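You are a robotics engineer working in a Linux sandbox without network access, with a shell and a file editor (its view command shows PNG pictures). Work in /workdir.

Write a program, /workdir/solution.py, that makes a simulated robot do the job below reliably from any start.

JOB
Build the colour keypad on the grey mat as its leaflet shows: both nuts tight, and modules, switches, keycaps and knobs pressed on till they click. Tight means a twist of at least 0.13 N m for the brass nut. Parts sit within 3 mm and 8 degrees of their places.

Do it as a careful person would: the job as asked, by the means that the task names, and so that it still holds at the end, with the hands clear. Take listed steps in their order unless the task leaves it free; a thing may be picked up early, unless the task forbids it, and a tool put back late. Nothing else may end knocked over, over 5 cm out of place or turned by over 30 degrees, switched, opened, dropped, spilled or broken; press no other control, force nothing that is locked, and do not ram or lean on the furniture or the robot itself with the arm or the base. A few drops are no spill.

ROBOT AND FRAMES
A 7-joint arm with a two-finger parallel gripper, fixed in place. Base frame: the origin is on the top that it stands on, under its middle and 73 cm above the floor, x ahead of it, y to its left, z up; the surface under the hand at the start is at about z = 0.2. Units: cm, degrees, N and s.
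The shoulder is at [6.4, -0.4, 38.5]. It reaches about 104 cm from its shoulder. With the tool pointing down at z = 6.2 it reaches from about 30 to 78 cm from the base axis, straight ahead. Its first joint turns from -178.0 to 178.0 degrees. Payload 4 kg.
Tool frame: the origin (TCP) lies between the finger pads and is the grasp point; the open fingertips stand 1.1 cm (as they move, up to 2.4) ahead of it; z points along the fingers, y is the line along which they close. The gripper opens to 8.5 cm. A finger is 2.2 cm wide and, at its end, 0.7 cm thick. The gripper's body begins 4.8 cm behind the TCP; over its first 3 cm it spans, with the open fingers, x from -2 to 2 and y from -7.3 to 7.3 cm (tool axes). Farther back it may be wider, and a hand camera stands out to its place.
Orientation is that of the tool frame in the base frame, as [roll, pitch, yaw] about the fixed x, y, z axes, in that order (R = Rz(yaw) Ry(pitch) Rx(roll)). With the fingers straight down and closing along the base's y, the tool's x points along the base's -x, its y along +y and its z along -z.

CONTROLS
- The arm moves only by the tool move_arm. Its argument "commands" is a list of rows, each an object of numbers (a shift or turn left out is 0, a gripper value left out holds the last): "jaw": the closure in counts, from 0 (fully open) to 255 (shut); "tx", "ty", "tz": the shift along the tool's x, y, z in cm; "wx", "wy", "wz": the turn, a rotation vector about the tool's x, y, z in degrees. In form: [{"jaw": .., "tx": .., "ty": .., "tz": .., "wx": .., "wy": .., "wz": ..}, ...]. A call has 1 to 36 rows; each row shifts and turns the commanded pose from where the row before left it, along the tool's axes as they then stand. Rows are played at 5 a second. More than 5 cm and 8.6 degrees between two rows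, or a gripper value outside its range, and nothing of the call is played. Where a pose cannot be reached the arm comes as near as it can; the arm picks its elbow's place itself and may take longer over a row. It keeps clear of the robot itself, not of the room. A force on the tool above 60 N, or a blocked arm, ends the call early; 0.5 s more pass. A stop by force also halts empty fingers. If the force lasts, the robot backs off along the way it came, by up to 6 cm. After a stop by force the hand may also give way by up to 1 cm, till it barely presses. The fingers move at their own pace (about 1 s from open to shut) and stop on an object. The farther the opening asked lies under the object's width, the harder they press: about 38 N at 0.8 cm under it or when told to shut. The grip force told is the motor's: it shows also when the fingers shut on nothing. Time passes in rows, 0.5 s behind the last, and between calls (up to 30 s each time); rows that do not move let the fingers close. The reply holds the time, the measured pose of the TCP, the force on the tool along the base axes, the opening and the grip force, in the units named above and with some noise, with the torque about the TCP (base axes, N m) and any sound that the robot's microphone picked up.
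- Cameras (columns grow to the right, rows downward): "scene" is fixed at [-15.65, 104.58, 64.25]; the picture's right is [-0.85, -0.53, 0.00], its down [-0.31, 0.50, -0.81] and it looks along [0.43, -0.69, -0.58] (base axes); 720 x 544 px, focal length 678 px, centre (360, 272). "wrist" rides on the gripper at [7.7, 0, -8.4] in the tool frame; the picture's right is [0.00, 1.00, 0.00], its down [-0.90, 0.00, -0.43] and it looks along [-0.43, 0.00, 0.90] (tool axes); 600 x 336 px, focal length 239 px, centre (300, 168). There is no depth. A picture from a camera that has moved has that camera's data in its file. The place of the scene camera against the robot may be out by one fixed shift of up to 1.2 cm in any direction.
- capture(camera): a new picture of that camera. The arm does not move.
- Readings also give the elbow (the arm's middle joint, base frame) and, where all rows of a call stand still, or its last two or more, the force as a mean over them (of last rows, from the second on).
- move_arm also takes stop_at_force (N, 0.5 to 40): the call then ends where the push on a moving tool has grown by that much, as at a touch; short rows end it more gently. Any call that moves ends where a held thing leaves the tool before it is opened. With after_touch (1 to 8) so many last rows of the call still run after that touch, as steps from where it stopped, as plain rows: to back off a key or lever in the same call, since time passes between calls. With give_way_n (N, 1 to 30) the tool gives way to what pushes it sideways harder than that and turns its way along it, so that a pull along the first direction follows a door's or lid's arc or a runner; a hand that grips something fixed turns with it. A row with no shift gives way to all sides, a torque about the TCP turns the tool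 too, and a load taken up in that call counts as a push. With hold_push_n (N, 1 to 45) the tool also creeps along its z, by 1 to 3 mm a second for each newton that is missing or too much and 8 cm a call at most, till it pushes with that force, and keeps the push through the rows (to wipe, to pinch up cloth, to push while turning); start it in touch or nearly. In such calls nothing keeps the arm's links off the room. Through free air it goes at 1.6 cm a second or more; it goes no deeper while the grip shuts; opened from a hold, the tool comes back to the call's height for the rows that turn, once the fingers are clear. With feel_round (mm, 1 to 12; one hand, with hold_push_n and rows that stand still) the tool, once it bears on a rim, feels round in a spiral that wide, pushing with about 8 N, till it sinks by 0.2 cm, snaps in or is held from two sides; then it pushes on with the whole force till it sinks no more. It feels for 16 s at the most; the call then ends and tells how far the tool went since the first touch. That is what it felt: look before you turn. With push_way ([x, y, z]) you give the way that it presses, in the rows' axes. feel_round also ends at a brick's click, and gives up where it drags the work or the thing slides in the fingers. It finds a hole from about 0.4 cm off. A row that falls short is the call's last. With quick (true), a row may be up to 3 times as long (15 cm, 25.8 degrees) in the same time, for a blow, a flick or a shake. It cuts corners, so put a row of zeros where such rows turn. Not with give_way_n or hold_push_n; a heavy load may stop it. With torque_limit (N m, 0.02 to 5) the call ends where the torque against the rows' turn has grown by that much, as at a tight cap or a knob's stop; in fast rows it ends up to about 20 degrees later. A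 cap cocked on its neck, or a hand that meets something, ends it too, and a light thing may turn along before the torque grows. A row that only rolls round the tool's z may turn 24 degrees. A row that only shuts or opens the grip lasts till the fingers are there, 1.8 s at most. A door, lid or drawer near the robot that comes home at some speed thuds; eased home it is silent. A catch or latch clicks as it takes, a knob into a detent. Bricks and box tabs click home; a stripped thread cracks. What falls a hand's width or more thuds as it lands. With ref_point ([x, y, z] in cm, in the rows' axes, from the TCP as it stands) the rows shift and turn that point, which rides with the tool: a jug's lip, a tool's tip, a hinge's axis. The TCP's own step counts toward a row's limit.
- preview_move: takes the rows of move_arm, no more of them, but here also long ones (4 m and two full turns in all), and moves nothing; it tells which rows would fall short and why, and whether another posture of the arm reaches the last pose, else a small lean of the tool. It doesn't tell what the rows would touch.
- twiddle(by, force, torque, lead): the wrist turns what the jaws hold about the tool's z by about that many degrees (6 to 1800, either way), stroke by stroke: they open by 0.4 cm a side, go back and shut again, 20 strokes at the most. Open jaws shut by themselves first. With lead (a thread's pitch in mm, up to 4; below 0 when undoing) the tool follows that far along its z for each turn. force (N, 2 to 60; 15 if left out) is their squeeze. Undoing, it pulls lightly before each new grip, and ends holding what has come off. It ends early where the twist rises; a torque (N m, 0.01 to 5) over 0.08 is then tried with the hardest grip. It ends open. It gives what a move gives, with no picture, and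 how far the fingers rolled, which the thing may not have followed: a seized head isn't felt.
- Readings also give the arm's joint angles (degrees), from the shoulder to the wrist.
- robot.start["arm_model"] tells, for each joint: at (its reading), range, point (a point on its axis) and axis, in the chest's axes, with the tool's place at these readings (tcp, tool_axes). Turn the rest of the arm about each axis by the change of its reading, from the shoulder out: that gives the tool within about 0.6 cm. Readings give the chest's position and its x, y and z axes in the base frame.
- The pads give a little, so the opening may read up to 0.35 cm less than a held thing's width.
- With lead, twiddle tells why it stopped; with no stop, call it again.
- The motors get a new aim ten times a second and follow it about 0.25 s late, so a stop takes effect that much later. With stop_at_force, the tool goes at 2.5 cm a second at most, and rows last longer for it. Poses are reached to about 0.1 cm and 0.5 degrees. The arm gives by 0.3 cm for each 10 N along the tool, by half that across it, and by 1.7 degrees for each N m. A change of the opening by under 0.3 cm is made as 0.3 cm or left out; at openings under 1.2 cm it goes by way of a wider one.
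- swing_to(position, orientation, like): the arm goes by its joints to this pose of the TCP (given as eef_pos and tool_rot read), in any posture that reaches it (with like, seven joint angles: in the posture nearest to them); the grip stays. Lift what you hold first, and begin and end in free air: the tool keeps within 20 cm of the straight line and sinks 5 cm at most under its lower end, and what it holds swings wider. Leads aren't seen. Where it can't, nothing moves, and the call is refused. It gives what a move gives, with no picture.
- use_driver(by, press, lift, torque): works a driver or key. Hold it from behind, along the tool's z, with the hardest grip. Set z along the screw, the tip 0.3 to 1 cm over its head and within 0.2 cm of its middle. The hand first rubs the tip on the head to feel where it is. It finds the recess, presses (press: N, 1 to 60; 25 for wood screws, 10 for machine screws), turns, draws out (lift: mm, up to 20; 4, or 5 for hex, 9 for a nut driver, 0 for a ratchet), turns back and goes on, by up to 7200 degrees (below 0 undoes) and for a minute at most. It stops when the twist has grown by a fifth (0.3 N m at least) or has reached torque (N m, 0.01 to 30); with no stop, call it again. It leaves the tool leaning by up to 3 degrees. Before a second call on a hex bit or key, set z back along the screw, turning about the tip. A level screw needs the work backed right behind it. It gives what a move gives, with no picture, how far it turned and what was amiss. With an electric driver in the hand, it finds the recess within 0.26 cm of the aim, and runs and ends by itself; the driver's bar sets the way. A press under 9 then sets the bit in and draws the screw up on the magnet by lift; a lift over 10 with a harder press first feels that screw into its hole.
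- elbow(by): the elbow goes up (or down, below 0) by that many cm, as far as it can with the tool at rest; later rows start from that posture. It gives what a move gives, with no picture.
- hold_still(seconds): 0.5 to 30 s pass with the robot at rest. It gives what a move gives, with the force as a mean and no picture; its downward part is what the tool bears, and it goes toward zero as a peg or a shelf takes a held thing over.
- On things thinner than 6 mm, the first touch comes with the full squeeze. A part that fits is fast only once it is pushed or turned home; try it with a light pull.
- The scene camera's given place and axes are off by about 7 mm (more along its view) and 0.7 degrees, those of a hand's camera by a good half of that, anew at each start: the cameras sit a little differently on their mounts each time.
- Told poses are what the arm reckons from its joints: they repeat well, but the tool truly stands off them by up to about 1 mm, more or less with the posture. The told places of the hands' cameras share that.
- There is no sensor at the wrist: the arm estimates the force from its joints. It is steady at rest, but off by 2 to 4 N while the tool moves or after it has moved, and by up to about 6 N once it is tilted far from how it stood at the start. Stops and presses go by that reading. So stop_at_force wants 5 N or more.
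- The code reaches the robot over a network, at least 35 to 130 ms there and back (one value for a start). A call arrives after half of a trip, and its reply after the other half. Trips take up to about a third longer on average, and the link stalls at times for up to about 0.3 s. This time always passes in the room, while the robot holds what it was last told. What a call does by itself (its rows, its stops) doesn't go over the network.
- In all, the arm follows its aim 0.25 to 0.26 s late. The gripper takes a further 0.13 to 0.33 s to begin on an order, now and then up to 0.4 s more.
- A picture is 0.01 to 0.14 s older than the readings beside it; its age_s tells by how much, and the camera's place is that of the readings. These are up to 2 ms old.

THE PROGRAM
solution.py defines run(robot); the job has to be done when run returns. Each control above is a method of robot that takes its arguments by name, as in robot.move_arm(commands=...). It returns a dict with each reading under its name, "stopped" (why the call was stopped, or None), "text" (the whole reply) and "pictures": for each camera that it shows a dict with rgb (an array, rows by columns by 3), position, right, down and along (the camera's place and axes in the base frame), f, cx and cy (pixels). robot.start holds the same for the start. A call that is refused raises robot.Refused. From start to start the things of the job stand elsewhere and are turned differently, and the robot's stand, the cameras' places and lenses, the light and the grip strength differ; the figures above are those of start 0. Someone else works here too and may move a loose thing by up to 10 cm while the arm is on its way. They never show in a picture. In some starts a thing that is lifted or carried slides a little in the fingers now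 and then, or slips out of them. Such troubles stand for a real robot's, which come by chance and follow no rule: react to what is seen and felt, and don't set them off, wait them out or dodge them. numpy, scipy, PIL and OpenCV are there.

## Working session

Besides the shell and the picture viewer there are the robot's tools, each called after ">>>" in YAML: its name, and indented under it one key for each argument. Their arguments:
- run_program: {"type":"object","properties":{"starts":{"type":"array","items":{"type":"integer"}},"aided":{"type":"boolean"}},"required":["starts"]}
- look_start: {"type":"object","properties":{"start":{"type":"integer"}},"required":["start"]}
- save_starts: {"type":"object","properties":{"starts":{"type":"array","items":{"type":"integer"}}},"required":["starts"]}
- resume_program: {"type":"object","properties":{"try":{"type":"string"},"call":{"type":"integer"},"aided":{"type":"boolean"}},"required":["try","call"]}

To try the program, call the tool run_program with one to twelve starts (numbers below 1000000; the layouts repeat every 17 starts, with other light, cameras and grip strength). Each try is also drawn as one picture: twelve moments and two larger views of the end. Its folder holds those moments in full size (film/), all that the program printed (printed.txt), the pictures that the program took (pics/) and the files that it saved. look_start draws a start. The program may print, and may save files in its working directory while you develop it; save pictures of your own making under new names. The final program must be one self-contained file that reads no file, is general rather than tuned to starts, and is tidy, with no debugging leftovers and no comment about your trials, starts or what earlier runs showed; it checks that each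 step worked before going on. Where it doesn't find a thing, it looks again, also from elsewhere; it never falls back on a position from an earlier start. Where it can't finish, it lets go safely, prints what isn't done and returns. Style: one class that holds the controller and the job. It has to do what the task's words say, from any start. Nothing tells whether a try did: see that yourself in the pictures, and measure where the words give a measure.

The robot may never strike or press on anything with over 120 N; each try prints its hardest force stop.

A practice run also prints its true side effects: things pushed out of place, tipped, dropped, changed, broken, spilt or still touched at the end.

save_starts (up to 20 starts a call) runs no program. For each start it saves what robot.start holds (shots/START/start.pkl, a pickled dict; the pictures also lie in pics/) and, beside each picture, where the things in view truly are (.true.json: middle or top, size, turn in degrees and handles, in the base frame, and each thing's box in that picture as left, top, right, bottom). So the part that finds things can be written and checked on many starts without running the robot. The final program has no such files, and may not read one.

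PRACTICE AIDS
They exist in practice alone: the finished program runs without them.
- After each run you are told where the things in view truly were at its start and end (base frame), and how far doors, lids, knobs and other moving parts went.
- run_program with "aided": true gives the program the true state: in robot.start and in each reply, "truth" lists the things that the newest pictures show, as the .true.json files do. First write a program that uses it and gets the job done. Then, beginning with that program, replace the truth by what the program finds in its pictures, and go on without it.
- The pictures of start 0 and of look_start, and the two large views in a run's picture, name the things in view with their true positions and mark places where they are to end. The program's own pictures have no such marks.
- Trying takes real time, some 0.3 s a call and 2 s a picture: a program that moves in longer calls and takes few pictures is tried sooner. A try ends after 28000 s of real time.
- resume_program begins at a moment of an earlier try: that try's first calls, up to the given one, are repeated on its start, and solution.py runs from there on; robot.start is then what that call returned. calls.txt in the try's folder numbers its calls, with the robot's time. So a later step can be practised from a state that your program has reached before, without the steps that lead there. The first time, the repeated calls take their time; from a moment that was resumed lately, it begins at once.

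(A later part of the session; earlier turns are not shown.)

```bash
cd /workdir && ls && wc -l src/*
```

```text
__pycache__
build.sh
cal1.py
cal13.npy
cal2.py
cal3.py
core.py
crops.py
dbg.py
devlib.py
devrec.py
full.py
pics
runs
shots
show_truth.py
solution.py
src
start0
t_mat.py
v
vis.py
   77 src/a_geometry.py
  109 src/b_models.py
  209 src/c_vision.py
   57 src/e_reach.py
    4 src/f_trouble.py
  148 src/g_controller.py
   32 src/h_survey.py
    3 src/z_run.py
  639 total
```

```bash
cd /workdir && cat src/a_geometry.py src/b_models.py src/c_vision.py
```

```text
"""Builds the colour keypad on the grey mat, in the order of its leaflet.

Units are cm, degrees, N and N m. Poses are 4 x 4 matrices in the base frame unless named otherwise.
Things are found by fitting small solid models to the edges in the wrist camera's pictures.
"""
from types import SimpleNamespace

import cv2
import numpy as np
from scipy import fft
from scipy.spatial.transform import Rotation

# ---------------------------------------------------------------------------------------- geometry

UP = np.array([0.0, 0.0, 1.0])
inverse = np.linalg.inv
norm = np.linalg.norm


def shift(x=0.0, y=0.0, z=0.0):
    pose = np.eye(4)
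    pose[:3, 3] = x, y, z
    return pose


def turn(x=0.0, y=0.0, z=0.0):
    """The turn by a rotation vector."""
    pose = np.eye(4)
    pose[:3, :3] = Rotation.from_rotvec([x, y, z], degrees=True).as_matrix()
    return pose


def frame(x, y, z, yaw=0.0):
    return shift(x, y, z) @ turn(z=yaw)


def carry(pose, points):
    return np.asarray(points, float) @ pose[:3, :3].T + pose[:3, 3]


def rotation_vector(pose):
    return Rotation.from_matrix(pose[:3, :3]).as_rotvec(degrees=True)


def wrap(angle, period=360.0):
    return (angle + period / 2) % period - period / 2


def yaw_of(pose):
    return np.degrees(np.arctan2(pose[1, 0], pose[0, 0]))


def tilt_of(pose):
    return np.degrees(np.arccos(np.clip(pose[2, 2], -1, 1)))


def apart(first, second):
    """The level distance between two poses."""
    return norm(first[:2, 3] - second[:2, 3])


def unit(vectors):
    return vectors / np.maximum(norm(vectors, axis=-1, keepdims=True), 1e-9)


def oblong(length, width, z, x=0.0, y=0.0):
    corners = np.array([[-1, -1, 0], [1, -1, 0], [1, 1, 0], [-1, 1, 0]])
    return corners * [length / 2, width / 2, 0] + [x, y, z]


def disc(radius, z, x=0.0, y=0.0):
    count = 16 if radius > 0.4 else 8
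    angles = np.arange(count) * 2 * np.pi / count
    radius /= np.cos(np.pi / count) ** 0.67
    return np.c_[x + radius * np.cos(angles), y + radius * np.sin(angles), np.full(count, z)]


# ------------------------------------------------------------------------------------------ models

# The step in (log brightness, red over green, yellow over blue) from the surroundings into each paint.
CONTRAST = {
    "light": (1.0, 0.0, 0.0), "dark": (-1.0, 0.0, 0.0), "black": (-1.0, 0.0, 0.0),
    "red": (0.0, 0.7, 0.3), "green": (0.0, -0.9, 0.2), "blue": (0.0, -0.3, -0.8),
    "yellow": (0.0, 0.2, 0.8), "purple": (0.0, 0.5, -0.8), "white": (1.0, 0.0, 0.0),
    "cream": (0.9, 0.0, 0.8), "brass": (0.0, 0.3, 0.8), "wood": (0.0, 0.8, 0.8),
    "navy": (0.0, -0.3, -0.9), "tin": (0.0, 0.3, 0.9), "bare": (0.0, 1.2, -0.3),
}
SHADED = ("red", "green", "blue", "yellow", "purple", "white", "cream", "brass")


def solid(paint, *levels):
    """A convex solid through the given outlines, from the bottom up; one outline makes a flat mark."""
    sides = [unit(np.cross(np.roll(low, -1, 0) - low, high - low)) for low, high in zip(levels, levels[1:])]
    bands = [np.tile(-UP, (len(levels[0]), 1)), *sides, np.tile(UP, (len(levels[0]), 1))]
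    edges = [(ring, np.roll(ring, -1, 0), below, above) for ring, below, above in zip(levels, bands, bands[1:])]
    edges += [(low, high, side, np.roll(side, 1, 0)) for low, high, side in zip(levels, levels[1:], sides)]
    normals = np.vstack([-UP, UP, *sides])
    anchors = np.vstack([levels[0][0], levels[-1][0], *levels[:-1]])
    return SimpleNamespace(paint=paint, corners=np.vstack(levels), flat=not sides,
                           edges=[np.vstack(column) for column in zip(*edges)],
                           planes=np.c_[normals, -np.sum(normals * anchors, 1)])


def block(paint, length, width, bottom, top, x=0.0, y=0.0):
    return solid(paint, oblong(length, width, bottom, x, y), oblong(length, width, top, x, y))


def drum(paint, radius, bottom, top, x=0.0, y=0.0):
    return solid(paint, disc(radius, bottom, x, y), disc(radius, top, x, y))


def model(solids, spacing):
    """Sample points along the edges of some solids, with the two faces that meet at each."""
    rows = []
    for index, body in enumerate(solids):
        for start, end, first, second in zip(*body.edges):
            length = norm(end - start)
            count = max(1, int(length / spacing))
            for share in (np.arange(count) + 0.5) / count:
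                rows.append([*(start + share * (end - start)), *unit(end - start), *first, *second,
                             *body.corners.mean(0), *CONTRAST[body.paint], index, min(1, length / spacing)])
    table = np.array(rows)
    owner = table[:, 18].astype(int)
    corners = np.vstack([body.corners for body in solids])
    return SimpleNamespace(solids=solids, point=table[:, 0:3], tangent=table[:, 3:6], first=table[:, 6:9],
                           second=table[:, 9:12], inside=table[:, 12:15], contrast=table[:, 15:18],
                           weight=table[:, 19], shaded=np.array([body.paint in SHADED for body in solids])[owner],
                           corners=corners, low=corners.min(0), high=corners.max(0))


# The keypad's frame: x runs from the modules to the knobs, y to the back row of keys, z = 0 under the base.
STUDS = (-10.8, 10.8)
SOCKETS = {"radio": -7.5, "screen": -4.1}
KEYS = {"red": (-0.8, 1.55), "green": (2.0, 1.55), "blue": (4.8, 1.55),
        "yellow": (-0.8, -1.55), "white": (2.0, -1.55), "purple": (4.8, -1.55)}
SHAFTS = ((7.9, 1.55), (7.9, -1.55))
MAT_TOP, RACK_TOP = 0.2, 1.2

MODELS = {
    "mat": model([solid("dark", oblong(56, 32, 0))], 1.0),
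    "rack": model([block("wood", 1.0, 17.0, 0, 1.0, x) for x in (-6, 6)] + [block("wood", 11, 1.0, 0, 0.5)], 0.5),
    "base": model([solid("dark", oblong(24.9, 6.9, 1.2))]
                  + [solid("dark", oblong(19, 0.6, 1.6, 0, y)) for y in (-2, 2)]
                  + [solid("brass", disc(0.5, 1.6, x)) for x in STUDS], 0.4),
    "board": model([solid("green", oblong(23.56, 5.8, 0.2))]
                   + [solid("brass", disc(0.63, 0.6, x)) for x in STUDS]
                   + [solid("dark", disc(0.3, 0.6, x)) for x in STUDS]
                   + [block("bare", 1.55, 3.14, 0.2, 1.05, x) for x in SOCKETS.values()]
                   + [block("bare", 1.2, 1.2, 0.2, 0.62, *at) for at in SHAFTS]
                   + [solid("light", oblong(0.44, 0.4, 0.28, x, y - 0.38)) for x, y in KEYS.values()]
                   + [solid("bare", oblong(1.1, 0.44, 0.28, x, y + 0.32)) for x, y in KEYS.values()], 0.35),
    "plate": model([solid("light", oblong(23.6, 5.79, 0.3))]
                   + [solid("dark", disc(0.3, 0.3, x)) for x in STUDS]
                   + [solid("dark", oblong(1.74, 3.32, 0.3, x)) for x in SOCKETS.values()]
                   + [solid("dark", oblong(1.4, 1.4, 0.3, *at)) for at in KEYS.values()]
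                   + [solid("dark", disc(0.55, 0.3, *at)) for at in SHAFTS], 0.35),
    "nut": model([drum("brass", 1.04, 0, 1.4), solid("dark", disc(0.25, 1.4))], 0.2),
    "radio": model([block("navy", 1.9, 3.6, 0.7, 0.92), block("tin", 1.25, 1.7, 0.92, 1.2, 0, 0.28),
                    block("tin", 0.72, 0.56, 0.92, 1.24, 0, -1.47), solid("tin", oblong(1.22, 0.42, 0.93, 0, 1.49))],
                   0.2),
    "screen": model([block("black", 1.9, 3.6, 0.7, 0.92), block("black", 1.42, 3.4, 0.92, 1.3)], 0.2),
    "switch": model([solid("cream", oblong(1.55, 1.55, 0.5), oblong(1.55, 1.55, 1.2), oblong(1.27, 1.27, 1.33)),
                     block("red", 0.45, 0.45, 1.33, 1.65)], 0.15),
    "knob": model([drum("black", 0.85, 0, 1.6), solid("light", disc(0.65, 1.6))], 0.2),
    **{colour: model([solid(colour, oblong(1.79, 1.79, 0), oblong(1.79, 1.79, 0.8), oblong(1.4, 1.4, 1.2))], 0.2)
       for colour in KEYS},
}


def fingertip(opening):
    """How far the fingertips stand ahead of the TCP; they swing on an arc."""
    return 1.1 + 5.715 * (np.sqrt(1 - (opening / 11.43 - 0.094) ** 2) - 0.759)


def finger_solids(opening):
    """What the gripper hides from the wrist camera, in the tool frame."""
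    tip, solids = fingertip(opening), [block("black", 4.4, 15, -9, -4.0)]
    for side in (-1, 1):
        inner = side * opening / 2
        solids += [solid("black", oblong(2.3, 1.7, tip - 3.8, 0, inner + side * 0.8),
                         oblong(2.3, 0.85, tip, 0, inner + side * 0.38)),
                   solid("black", oblong(4, 7, -5, 0, inner + side * 3.5),
                         oblong(2.6, 3, tip - 3.8, 0, inner + side * 1.5))]
    return solids


# ------------------------------------------------------------------------------------------ vision


def told_camera(picture):
    pose = shift(*picture["position"])
    axes = np.column_stack([picture["right"], picture["down"], picture["along"]])
    pose[:3, :3] = Rotation.from_matrix(axes).as_matrix()
    return pose


def neutral_colour(rgb):
    """The colour of the dull surfaces that fill most of a picture."""
    pixels = cv2.blur(rgb.astype(np.float32), (5, 5))[::4, ::4].reshape(-1, 3)
    brightness = pixels.mean(1)
    return np.median(pixels[brightness > 0.6 * np.median(brightness)], axis=0)


def make_view(picture, camera, neutral):
    """A picture as (log brightness, red over green, yellow over blue), with the neutral colour at zero."""
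    rgb = cv2.GaussianBlur(picture["rgb"].astype(np.float32), (0, 0), 0.6) / np.float32(neutral)
    red, green, blue = rgb.transpose(2, 0, 1)
    level = rgb.mean(2)
    image = np.dstack([np.log((level + 0.3) / 1.3), (red - green) / (level + 0.25),
                       ((red + green) / 2 - blue) / (level + 0.25)]).astype(np.float32)
    return SimpleNamespace(picture=picture, image=image, camera=camera, focal=picture["f"],
                           centre=np.array([picture["cx"], picture["cy"]]), size=np.array(image.shape[1::-1]),
                           blockers=[])


def project(view, points):
    local = (np.asarray(points) - view.camera[:3, 3]) @ view.camera[:3, :3]
    return view.centre + view.focal * local[..., :2] / np.maximum(local[..., 2:], 1e-3)


def unproject(view, pixel, z):
    ray = view.camera[:3, :3] @ np.append((np.asarray(pixel) - view.centre) / view.focal, 1.0)
    return view.camera[:3, 3] + ray * (z - view.camera[2, 3]) / min(ray[2], -1e-3)


def sample(image, pixels):
    """Values at (rows, columns, 2) sub-pixel places."""
    places = np.clip(pixels - 0.5, -9, 9999).astype(np.float32)
    return cv2.remap(image, places, None, cv2.INTER_LINEAR, borderMode=cv2.BORDER_REPLICATE)


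def hidden(points, eye, solids):
    """Which points have one of the solids between them and the eye, all in the same frame."""
    result = np.zeros(len(points), bool)
    for body in solids:
        if not body.flat:
            height = points @ body.planes[:, :3].T + body.planes[:, 3] + 0.02
            slope = (eye - points) @ body.planes[:, :3].T
            crossing = -height / np.where(np.abs(slope) < 1e-9, 1e-9, slope)
            enter = np.where(slope < 0, crossing, 0).max(1)
            result |= np.maximum(enter, 0) < np.where(slope >= 0, crossing, 1).min(1).clip(max=1)
    return result


def in_sight(view, points):
    """Which points lie in the picture and clear of the hand and what it holds."""
    pixels = project(view, points)
    seen = np.all((pixels > 3) & (pixels < view.size - 3), axis=1)
    for pose, solids in view.blockers:
        back = inverse(pose)
        seen[seen] = ~hidden(carry(back, points[seen]), carry(back, view.camera[:3, 3]), solids)
    return seen


def visible_edges(view, shape, pose):
    """The edge points of a model that a view should show: outlines, and creases under lit faces."""
    eye = carry(inverse(pose), view.camera[:3, 3])
    ray = eye - shape.point
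    first, second = np.sum(shape.first * ray, 1) > 0, np.sum(shape.second * ray, 1) > 0
    lighter = (shape.first - shape.second) @ pose[2, :3]
    crease = first & second & shape.shaded & (np.abs(lighter) > 0.3)
    chosen = np.flatnonzero((first != second) | crease)
    chosen = chosen[~hidden(shape.point[chosen], eye, shape.solids)]
    chosen = chosen[in_sight(view, carry(pose, shape.point[chosen]))]
    crease, point = crease[chosen, None], shape.point[chosen]
    outward = np.where(crease, (shape.second - shape.first)[chosen] * np.sign(lighter[chosen, None]),
                       point - shape.inside[chosen])
    across = np.cross(ray[chosen], shape.tangent[chosen])
    across = (across * np.sign(np.sum(across * outward, 1, keepdims=True))) @ pose[:3, :3].T
    in_picture = across @ view.camera[:3, :2]
    point = carry(pose, point)
    depth = (point - view.camera[:3, 3]) @ view.camera[:3, 2:3]
    scale = view.focal / depth / np.maximum(norm(in_picture, axis=1, keepdims=True), 1e-9)
    return SimpleNamespace(point=point, pixel=project(view, point), normal=unit(in_picture), gain=across * scale,
                           contrast=np.where(crease, [1.0, 0.0, 0.0], shape.contrast[chosen]),
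                           weight=shape.weight[chosen] * np.where(crease[:, 0], 0.5, 1.0))


def measure_edges(view, edges, reach):
    """For each edge point: how many pixels outward the nearest fitting step lies, and how clear it is."""
    steps = np.arange(-reach - 1.5, reach + 1.6, 0.5)
    profile = sample(view.image, edges.pixel[:, None] + edges.normal[:, None] * steps[:, None])
    profile = np.einsum("nsc,nc->ns", profile, edges.contrast)
    drop, steps = profile[:, :-2] - profile[:, 2:], steps[1:-1]
    before, middle, after = drop[:, :-2], drop[:, 1:-1], drop[:, 2:]
    merit = np.sqrt(middle.clip(0)) * ((middle >= before) & (middle > after))
    merit *= np.exp(-0.5 * (steps[1:-1] / (0.8 * reach)) ** 2)
    best = np.arange(len(drop)), merit.argmax(1)
    bend = np.minimum(before[best] - 2 * middle[best] + after[best], -1e-6)
    offset = steps[1:-1][best[1]] + np.clip(0.25 * (before[best] - after[best]) / bend, -0.5, 0.5)
    strength = middle[best].clip(0) * (merit[best] > 0)
    return offset, strength ** 2 / (strength ** 2 + 0.03 ** 2)


def edge_equations(view, shape, pose, reach):
    """Offsets of a model's edges in a view, with robust weights and the share that is borne out."""
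    edges = visible_edges(view, shape, pose)
    if len(edges.point) < 6:
        return None
    edges.offset, clarity = measure_edges(view, edges, reach)
    edges.trust = edges.weight * clarity / (1 + (edges.offset / (0.35 * reach)) ** 2)
    edges.borne = np.sum(edges.weight * clarity * np.exp(-0.5 * (edges.offset / 0.8) ** 2))
    return edges


def motion_rows(edges, pivot):
    """The pixels by which each edge point moves per cm and per degree about a pivot."""
    return np.c_[edges.gain, np.radians(np.cross(edges.point - pivot, edges.gain))]


def nudged(pose, step):
    """A pose moved by a shift and a turn about its own origin, both along the base axes."""
    return shift(*(pose[:3, 3] + step[:3])) @ turn(*step[3:]) @ shift(*-pose[:3, 3]) @ pose


LYING = (9, 9, 1e-3, 1e-3, 1e-3, 90)
FREE = (9, 9, 0.3, 20, 20, 90)


def refine(views, shape, pose, doubt=LYING, reaches=(4, 3, 2, 2, 1.5, 1.5), axes=np.eye(3)):
    """Fits a model's pose to the views. doubt is how far the shifts and turns along axes may be out."""
    basis = np.kron(np.eye(2), axes) * doubt
    total, support, extent = np.zeros(6), 0.0, 0.0
    for reach in reaches:
        found = [edges for view in views if (edges := edge_equations(view, shape, pose, reach))]
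        if not found:
            return SimpleNamespace(pose=pose, support=0.0, extent=0.0)
        rows = np.vstack([motion_rows(edges, pose[:3, 3]) for edges in found]) @ basis
        weighted = rows.T * np.concatenate([edges.trust for edges in found])
        step = np.linalg.solve(weighted @ rows + np.eye(6),
                               weighted @ np.concatenate([edges.offset for edges in found]) - total)
        pose, total = nudged(pose, basis @ step), total + step
        extent = sum(edges.weight.sum() for edges in found)
        support = sum(edges.borne for edges in found) / extent
    return SimpleNamespace(pose=pose, support=support, extent=extent)


def scan(views, shape, z, middle, span, scale, yaws, dull_inside=False):
    """Searches a square of the table for a large flat thing; gives its likeliest pose and the score."""
    count = fft.next_fast_len(int(span * scale))
    line = (np.arange(count) - count // 2) / scale
    grid = np.dstack([*np.meshgrid(line + middle[0], line + middle[1]), np.full((count, count), z + shape.point[0, 2])])
    kinds, kind_of = np.unique(shape.contrast, axis=0, return_inverse=True)
    slopes, colour, cover = np.zeros((len(kinds), count, count), complex), np.zeros((count, count)), 0
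    for view in views:
        seen = in_sight(view, grid.reshape(-1, 3)).reshape(count, count)
        pixels_per_cell = view.focal / norm(view.camera[:3, 3] - [*middle, z]) / scale
        image = sample(cv2.GaussianBlur(view.image, (0, 0), max(0.5, 0.6 * pixels_per_cell)), project(view, grid))
        down, right = np.gradient(np.moveaxis(image @ kinds.T, 2, 0), axis=(1, 2))
        slopes += seen * (right + 1j * down) / (np.hypot(right, down) + 0.03)
        colour += seen * np.minimum(norm(image[..., 1:], axis=2) / 0.3, 1)
        cover = cover + seen
    spectra, colour = fft.fft2(slopes / np.maximum(cover, 1)), colour / np.maximum(cover, 1)
    colour_spectrum = fft.fft2(colour)
    under_robot = norm(grid[..., :2], axis=2) < shape.high[1] + 12
    level = np.abs(shape.tangent[:, 2]) < 0.1
    weight = shape.weight * level / np.sum(shape.weight * level)
    normal = shape.tangent[:, 1] - 1j * shape.tangent[:, 0]
    best = (-np.inf, None)
    for yaw in yaws:
        cells = np.round(carry(turn(z=yaw), shape.point)[:, :2] * scale).astype(int)
        stamp = np.zeros(spectra.shape, complex)
        np.add.at(stamp, (kind_of, cells[:, 1], cells[:, 0]), -normal * weight * np.exp(1j * np.radians(yaw)))
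        product = np.sum(spectra * np.conj(fft.fft2(stamp)), axis=0)
        if dull_inside:
            area = cv2.fillConvexPoly(np.zeros((count, count)), cv2.convexHull(cells + count // 2), 1.0)
            product -= colour_spectrum * np.conj(fft.fft2(fft.ifftshift(area))) / area.sum()
        scores = fft.ifft2(product).real - under_robot
        row, column = np.unravel_index(scores.argmax(), scores.shape)
        if scores[row, column] > best[0]:
            best = (scores[row, column], frame(*grid[row, column, :2], z, yaw))
    return SimpleNamespace(score=best[0], pose=best[1])


def calibrate(views, tools, mount, plate, height_doubt):
    """Fits the wrist camera's place on the tool, and the plate's pose, to views of the plate."""
    doubt = np.array([1, 1, 1, 1, 1, 1, 9, 9, height_doubt, 1e-3, 1e-3, 90])
    total = np.zeros(12)
    for reach in (12, 9, 6, 4, 3, 2, 2, 1.5):
        normal, demand, supports = np.eye(12), -total, []
        for view, tool in zip(views, tools):
            view.camera = tool @ mount
            edges = edge_equations(view, MODELS["plate"], plate, reach)
            supports.append(edges.borne / edges.weight.sum() if edges else 0.0)
            if edges:
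                of_camera = -motion_rows(edges, view.camera[:3, 3]) @ np.kron(np.eye(2), tool[:3, :3])
                rows = np.c_[of_camera, motion_rows(edges, plate[:3, 3])] * doubt
                normal += (rows.T * edges.trust) @ rows
                demand = demand + (rows.T * edges.trust) @ edges.offset
        step = np.linalg.solve(normal, demand)
        total += step
        mount, plate = nudged(mount, (step * doubt)[:6]), nudged(plate, (step * doubt)[6:])
    return SimpleNamespace(mount=mount, plate=plate, support=min(supports))
```

```bash
cd /workdir && cat src/e_reach.py src/f_trouble.py src/g_controller.py src/h_survey.py src/z_run.py; cat build.sh solution.py dbg.py devrec.py
```

```text
# ------------------------------------------------------------------------------------ arm and room

SHOULDER = np.array([6.0, 0.0, 38.5])
HAND_LENGTH = 30.95
STRETCH = (27.0, 72.0)
PEDESTAL = (frame(0, 3.5, 0), np.array([-12, -17.5, 6.0]), np.array([12, 17.5, 10.5]))
COLUMN = (np.eye(4), np.array([-10, -7, 0.0]), np.array([11, 7, 45.0]))
LEAFLET_FOOT, LEAFLET_SLOPE = 17.3, np.radians(60)
HOVER = 6.3
JAW_OPENINGS = ((0.0, 0.48, 1.12, 1.84, 2.52, 3.52, 5.24, 6.84, 8.52), (255, 240, 220, 200, 180, 150, 100, 50, 0))


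def upright(position, heading):
    """The tool pose with the fingers straight down and the camera's side toward the heading."""
    return frame(*position, heading) @ turn(x=180)


def heading_of(tool):
    return np.degrees(np.arctan2(tool[0, 1], -tool[1, 1]))


def wrist_of(tool):
    """The middle of the wrist, from the shoulder."""
    return tool[:3, 3] - HAND_LENGTH * tool[:3, 2] - SHOULDER


def bearing_of(tool):
    wrist = wrist_of(tool)
    return np.degrees(np.arctan2(wrist[1], wrist[0]))


def in_reach(tool):
    return STRETCH[0] <= norm(wrist_of(tool)) <= STRETCH[1]


def leaned(tool, pivot, axis, angle):
    return shift(*pivot) @ turn(*(axis * angle)) @ shift(*-np.asarray(pivot)) @ tool


def hand_points(opening):
    """Points on the outside of the fingers, the gripper, the camera and the wrist, in the tool frame."""
    tip, half = fingertip(opening), opening / 2
    slices = [oblong(2.2, 0.7, tip - back, 0, side * (half + 0.35)) for side in (-1, 1) for back in (0, 0.8)]
    slices += [oblong(2.2, 1.3, tip - 2.2, 0, side * (half + 0.65)) for side in (-1, 1)]
    slices += [oblong(3.2, 2.2, tip - 4.0, 0, side * (half + 1.1)) for side in (-1, 1)]
    slices += [oblong(4, 2 * max(half + 3.1, 5.5), z) for z in (-4.0, -7.8)]
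    slices += [oblong(4, 4.5, z, 8.2) for z in (-7.5, -12)] + [oblong(4, 4.5, -13, -8)]
    slices += [disc(4.8, z)[::2] for z in (-9, -15, -22, -30)]
    return np.vstack([np.vstack([outline, (outline + np.roll(outline, 1, 0)) / 2]) for outline in slices])


def box_distance(points, pose, low, high):
    """The signed distance of each point from a box."""
    outside = np.abs(carry(inverse(pose), points) - (low + high) / 2) - (high - low) / 2
    return norm(outside.clip(0), axis=1) + outside.max(1).clip(max=0)


class Trouble(Exception):
    """A step went wrong."""


class KeypadBuilder:
    """Drives the arm and builds the keypad."""

    def __init__(self, robot):
        self.robot = robot
        self.state = robot.start
        self.aim = self.tool()
        self.opening = self.state["grip_width"]
        nominal = heading_of(self.aim) - bearing_of(self.aim)
        self.roll = self.state["joint angles"][6] + wrap(nominal - self.state["joint angles"][6])
        self.told_mount = inverse(self.aim) @ told_camera(robot.start["pictures"]["wrist"])
        self.mount = self.told_mount
        self.neutral = neutral_colour(robot.start["pictures"]["wrist"]["rgb"])
        self.mat = None
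        self.things = []
        self.held = None

    # ---- moving

    def tool(self):
        pose = shift(*self.state["eef_pos"])
        pose[:3, :3] = Rotation.from_euler("xyz", self.state["tool_rot"], degrees=True).as_matrix()
        return pose

    def call(self, control, **arguments):
        self.state = getattr(self.robot, control)(**arguments)
        return self.state

    def rows_along(self, path):
        rows = []
        for start, end in zip([self.aim, *path], path):
            step = inverse(start) @ end
            rows.append(dict(zip(("tx", "ty", "tz", "wx", "wy", "wz"),
                                 np.r_[step[:3, 3], rotation_vector(step)].tolist())))
        return rows

    def play(self, path, opening=None, **options):
        """Moves through a list of poses; tells whether it came to the end without a stop."""
        for first in range(0, len(path), 36):
            piece = path[first:first + 36]
            rows = self.rows_along(piece)
            if opening is not None:
                self.opening = opening
                rows[0]["jaw"] = float(np.interp(opening, *JAW_OPENINGS))
            self.call("move_arm", commands=rows, **options)
            stopped = bool(self.state["stopped"])
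            for pose in piece + [self.tool()]:
                self.roll += wrap(heading_of(pose) - bearing_of(pose) - self.roll)
            self.aim = self.tool() if stopped or "hold_push_n" in options else piece[-1]
            if stopped:
                return False
        return True

    def roll_at(self, goal):
        """How far the wrist would stand rolled from its middle at a pose."""
        roll = wrap(heading_of(goal) - bearing_of(goal))
        other = roll - np.sign(roll) * 360
        return other if abs(other) < 190 and abs(other - self.roll) < abs(roll - self.roll) else roll

    def line(self, start, goal, stride=4.5, sweep=None):
        """Poses on the straight way between two poses; sweep is the turn about the vertical."""
        first, last = heading_of(start), heading_of(goal)
        sweep = wrap(last - first) if sweep is None else sweep
        lean = rotation_vector(inverse(turn(z=-first) @ start) @ turn(z=-last) @ goal)
        way = goal[:3, 3] - start[:3, 3]
        count = int(max(1, np.ceil(norm(way) / stride), np.ceil((abs(sweep) + norm(lean)) / 8)))
        return [nudged(start, np.r_[way * share, 0, 0, sweep * share]) @ turn(*(lean * share))
                for share in np.arange(1, count + 1) / count]

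    def glide(self, goal, opening=None, stride=4.5, rest=0, **options):
        return self.play(self.line(self.aim, goal, stride) + [goal] * rest, opening, **options)

    def route(self, goal, height):
        """Up to a height of the TCP, across within reach, and down to the goal."""
        def raised(pose):
            return shift(z=max(0.0, height - pose[2, 3])) @ pose
        sweep = self.roll_at(goal) - self.roll + wrap(bearing_of(goal) - bearing_of(self.aim))
        sweep += wrap(heading_of(goal) - heading_of(self.aim) - sweep)
        across = self.line(raised(self.aim), raised(goal), 4.0, sweep)
        for index, pose in enumerate(across[:-1]):
            wrist = wrist_of(pose)
            radius = np.sqrt(max(np.clip(norm(wrist), *STRETCH) ** 2 - wrist[2] ** 2, 0))
            across[index] = shift(*(unit(wrist[:2]) * radius - wrist[:2])) @ pose
        path = [self.aim]
        for pose in [raised(self.aim), *across, goal]:
            if not np.allclose(pose, path[-1], atol=1e-4):
                path += self.line(path[-1], pose, 4.9)
        return path[1:]

    def travel(self, goal, opening=None, rest=2):
        """Goes to a pose by the lowest route that clears everything."""
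        lowest = HOVER + fingertip(self.opening)
        routes = []
        for height in (lowest, lowest + 4, lowest + 9, lowest + 16):
            path = self.route(goal, height)
            room = min((self.room(pose, self.opening) for pose in path if pose[2, 3] > lowest - 0.01), default=9)
            routes.append((room, path))
            if room > 1.0:
                break
        if not self.play(max(routes, key=lambda entry: entry[0])[1] + [goal] * rest, opening):
            raise Trouble(f"the arm was stopped on its way: {self.state['stopped']}")

    def room(self, tool, opening, ignore=None):
        """The least distance from the hand, and what it holds, to the room and the things in it."""
        points = hand_points(opening)
        if self.held:
            points = np.vstack([points, carry(self.held.grip, MODELS[self.held.kind].corners)])
        points = carry(tool, points)
        on_mat = carry(inverse(self.mat), points)
        leaflet = (LEAFLET_FOOT - on_mat[:, 1]) * np.sin(LEAFLET_SLOPE) + on_mat[:, 2] * np.cos(LEAFLET_SLOPE)
        boxes = [PEDESTAL, COLUMN, (self.mat, np.array([-45, -14, 0]), np.array([-31.8, 8, 5.5])),
                 (self.mat, np.array([-90, -14, 0]), np.array([-39, 16, 15]))]
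        for thing in self.things:
            if thing is not ignore and thing is not self.held and apart(thing.pose, tool) < 28:
                boxes += [(thing.pose, *box) for box in thing.boxes]
        return min(leaflet.min(), *(box_distance(points, *box).min() for box in boxes))

    # ---- looking

    def look(self):
        picture = self.robot.capture(camera="wrist")["pictures"]["wrist"]
        tool = told_camera(picture) @ inverse(self.told_mount)
        view = make_view(picture, tool @ self.mount, self.neutral)
        view.tool = tool
        view.blockers = [(tool, finger_solids(self.state["grip_width"]))]
        return view

    def viewpoint(self, target, distance, heading, pitch=12.0):
        """A pose from which the camera looks down on a point, leaning only as far as it has to."""
        tool = upright((0, 0, 0), heading) @ turn(y=pitch)
        sight = self.mount[:3, 3] + distance * np.array([-np.sin(np.radians(12)), 0, np.cos(np.radians(12))])
        tool = shift(*(target - carry(tool, sight))) @ tool
        axis = np.cross(UP, unit(np.append(target[:2] - SHOULDER[:2], 0)))
        for angle in sorted(range(-44, 45, 4), key=abs):
            pose = leaned(tool, target, axis, angle)
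            low = carry(pose, hand_points(self.opening))[:, 2].min()
            if in_reach(pose) and low > HOVER - 1 and self.room(pose, self.opening) > 1.5:
                return pose
        return None

    def look_at(self, target, distance, headings, pitch=12.0):
        for heading in headings:
            pose = self.viewpoint(np.asarray(target, float), distance, heading, pitch)
            if pose is not None:
                self.travel(pose)
                return self.look()
        return None

    # ---- taking stock

    def take_mat(self, pose):
        """Keeps the mat's frame with its y toward the leaflet, which stands on the side away from the robot."""
        self.mat = pose if carry(inverse(pose), SHOULDER)[1] < 0 else pose @ turn(z=180)

    def find_mat(self):
        picture = self.robot.start["pictures"]["scene"]
        view = make_view(picture, told_camera(picture), neutral_colour(picture["rgb"]))
        self.take_mat(scan([view], MODELS["mat"], MAT_TOP, (20, 0), 190, 1.5, range(180), True).pose)
        view = self.look_at(carry(self.mat, (0, -3, 0)), 42, [yaw_of(self.mat) + 90])
        found = scan([view], MODELS["mat"], MAT_TOP, self.mat[:2, 3], 90, 2.5, range(180), True)
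        self.take_mat(refine([view], MODELS["mat"], found.pose).pose)
        colours = sample(cv2.blur(view.picture["rgb"], (5, 5)),
                         project(view, carry(self.mat, MODELS["mat"].point * 0.8))[None])[0]
        self.neutral = np.median(colours, axis=0)
        return found

    def survey(self):
        spots = [(22 * along * side, across, 0) for across, side in ((-17, 1), (-3, -1), (11, 1))
                 for along in (-1, 0, 1)]
        heading = yaw_of(self.mat) + 90
        views = [self.look_at(carry(self.mat, spot), 23, [heading, heading + 180]) for spot in spots]
        return [view for view in views if view]

    def calibration_views(self, plate):
        radial = np.degrees(np.arctan2(plate[1, 3], plate[0, 3] - SHOULDER[0]))
        views = []
        for along, heading, pitch in ((-4, -100, 0), (-4, 0, 20), (4, 0, -12), (4, 100, 0)):
            views.append(self.look_at(carry(plate, (along, 0, 0.3)), 18.5, [radial + heading], pitch))
        return [view for view in views if view]


def run(robot):
    KeypadBuilder(robot).build()
#!/bin/bash
cd /workdir; cat src/[a-d]_*.py > core.py; cat src/[a-z]_*.py > full.py
import sys; sys.path.insert(0,'/workdir')
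from dbg import *
from devrec import Rec
def run(robot):
    r=Rec(robot); b=KeypadBuilder(r)
    f=b.find_mat(); r.P('mat',f.score,pp(b.mat),b.neutral)
    V=b.survey()
    f=scan(V,MODELS['plate'],RACK_TOP,b.mat[:2,3],85,3,range(0,360,2)); r.P('plate',f.score,pp(f.pose))
    pl=refine(V,MODELS['plate'],f.pose).pose
    C=b.calibration_views(pl)
    for hd in (2,1e-3):
        c=calibrate(C,[v.tool for v in C],b.told_mount,pl,hd); r.P('cal',len(C),c.support,pp(c.plate),c.mount[:3,3],rotation_vector(c.mount@inverse(b.told_mount)))
    b.mount=c.mount
    pickle.dump(dict(mat=b.mat,mount=b.mount,neutral=b.neutral,plate=c.plate,nv=len(V)),open('state.pkl','wb'))
    for u,v in ((-20,-6),(-20,6),(20,6),(20,-6)):
        b.look_at(carry(b.mat,(u,v,0)),16,[yaw_of(b.mat)+90,yaw_of(b.mat)-90],0)
from full import *
import pickle,json,time
np.set_printoptions(precision=2,suppress=True,linewidth=200)
def gam(a,g=.65): return (255*(a/255.)**g).astype(np.uint8)
def overlay(view,items,k=2,crop=None,g=.65):
    im=cv2.resize(gam(view.picture['rgb'],g),None,fx=k,fy=k,interpolation=cv2.INTER_CUBIC)
    for it in items:
        n,pose=it[:2]; e=visible_edges(view,MODELS[n] if isinstance(n,str) else n,pose)
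        for p,nn in zip(e.pixel*k-.5,e.normal):
            t=np.array([-nn[1],nn[0]])*k*.6
            cv2.line(im,tuple(np.round((p-t)*16).astype(int).tolist()),tuple(np.round((p+t)*16).astype(int).tolist()),(255,0,255),1,cv2.LINE_AA,4)
        if len(it)>2 and len(e.pixel): cv2.putText(im,it[2],tuple(int(a) for a in e.pixel.min(0)*k),0,.45,(255,255,0),1)
    if crop is not None:
        u,v,w,h=crop; im=cv2.getRectSubPix(im,(w*k,h*k),(float(u*k),float(v*k)))
    return im
def tile(ims,n,name='v/a.png'):
    ims=list(ims)+[np.zeros_like(ims[0])]*(-len(ims)%n)
    cv2.imwrite('/workdir/'+name,np.vstack([np.hstack(ims[k:k+n]) for k in range(0,len(ims),n)])[:,:,::-1])
def pp(p): return f'({p[0,3]:.2f},{p[1,3]:.2f},{p[2,3]:.2f} y{yaw_of(p):.1f} t{tilt_of(p):.1f})'
import pickle,time,numpy as np,sys
SKIP=('stopped','text','time','eef_pos','tool_rot','contact_force','wrist_torque','grip_width','gripper_force','joint angles','elbow',"joints allow a turn about the tool's z of",'chest position','chest axes','truth','pictures','arm_model')
class Rec:
    def __init__(s,r):
        s.r=r; s.start=r.start; s.Refused=r.Refused; s.f=open('log.txt','w'); s.pk=open('rec.pkl','wb'); s.n=0; s.t0=time.time(); s.truth=r.start.get('truth')
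        pickle.dump(('start',{},r.start),s.pk)
    def P(s,*a): print(*a,file=s.f,flush=True)
    def __getattr__(s,name):
        fn=getattr(s.r,name)
        def call(**kw):
            o=fn(**kw); s.n+=1
            if o.get('truth'): s.truth=o['truth']
            q=dict(o); q['pictures']={c:{k:v for k,v in p.items() if k!='rgb'} for c,p in o.get('pictures',{}).items()}
            pickle.dump((name,kw,q),s.pk); s.pk.flush()
            a={k:(round(v,2) if isinstance(v,float) else v) for k,v in kw.items() if k!='commands'}
            if 'eef_pos' in o:
                s.P(f"#{s.n} {name[:4]}{len(kw.get('commands',''))}",a or '',o['eef_pos'],o['tool_rot'],'F',o['contact_force'],'Tz',o['wrist_torque'][2],'w',o['grip_width'],o['gripper_force'],o['stopped'] or '',{k:v for k,v in o.items() if k not in SKIP and k!='mean force'} or '','j',[round(j) for j in o['joint angles']],f"t{o['time']} r{time.time()-s.t0:.0f}")
            else: s.P(f'#{s.n} {name}',o['text'] if name!='capture' else '')
            return o
        return call
def load(run):
    import cv2,glob
    f=open(run+'/rec.pkl','rb'); out=[]
    while True:
        try: out.append(pickle.load(f))
        except EOFError: break
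    for i,(n,kw,o) in enumerate(out):
        if n=='capture':
            for c,p in o['pictures'].items():
                im=cv2.imread(f'{run}/pics/{i:03d}_{c}.png')
                if im is not None: p['rgb']=im[:,:,::-1].copy()
    return out
```

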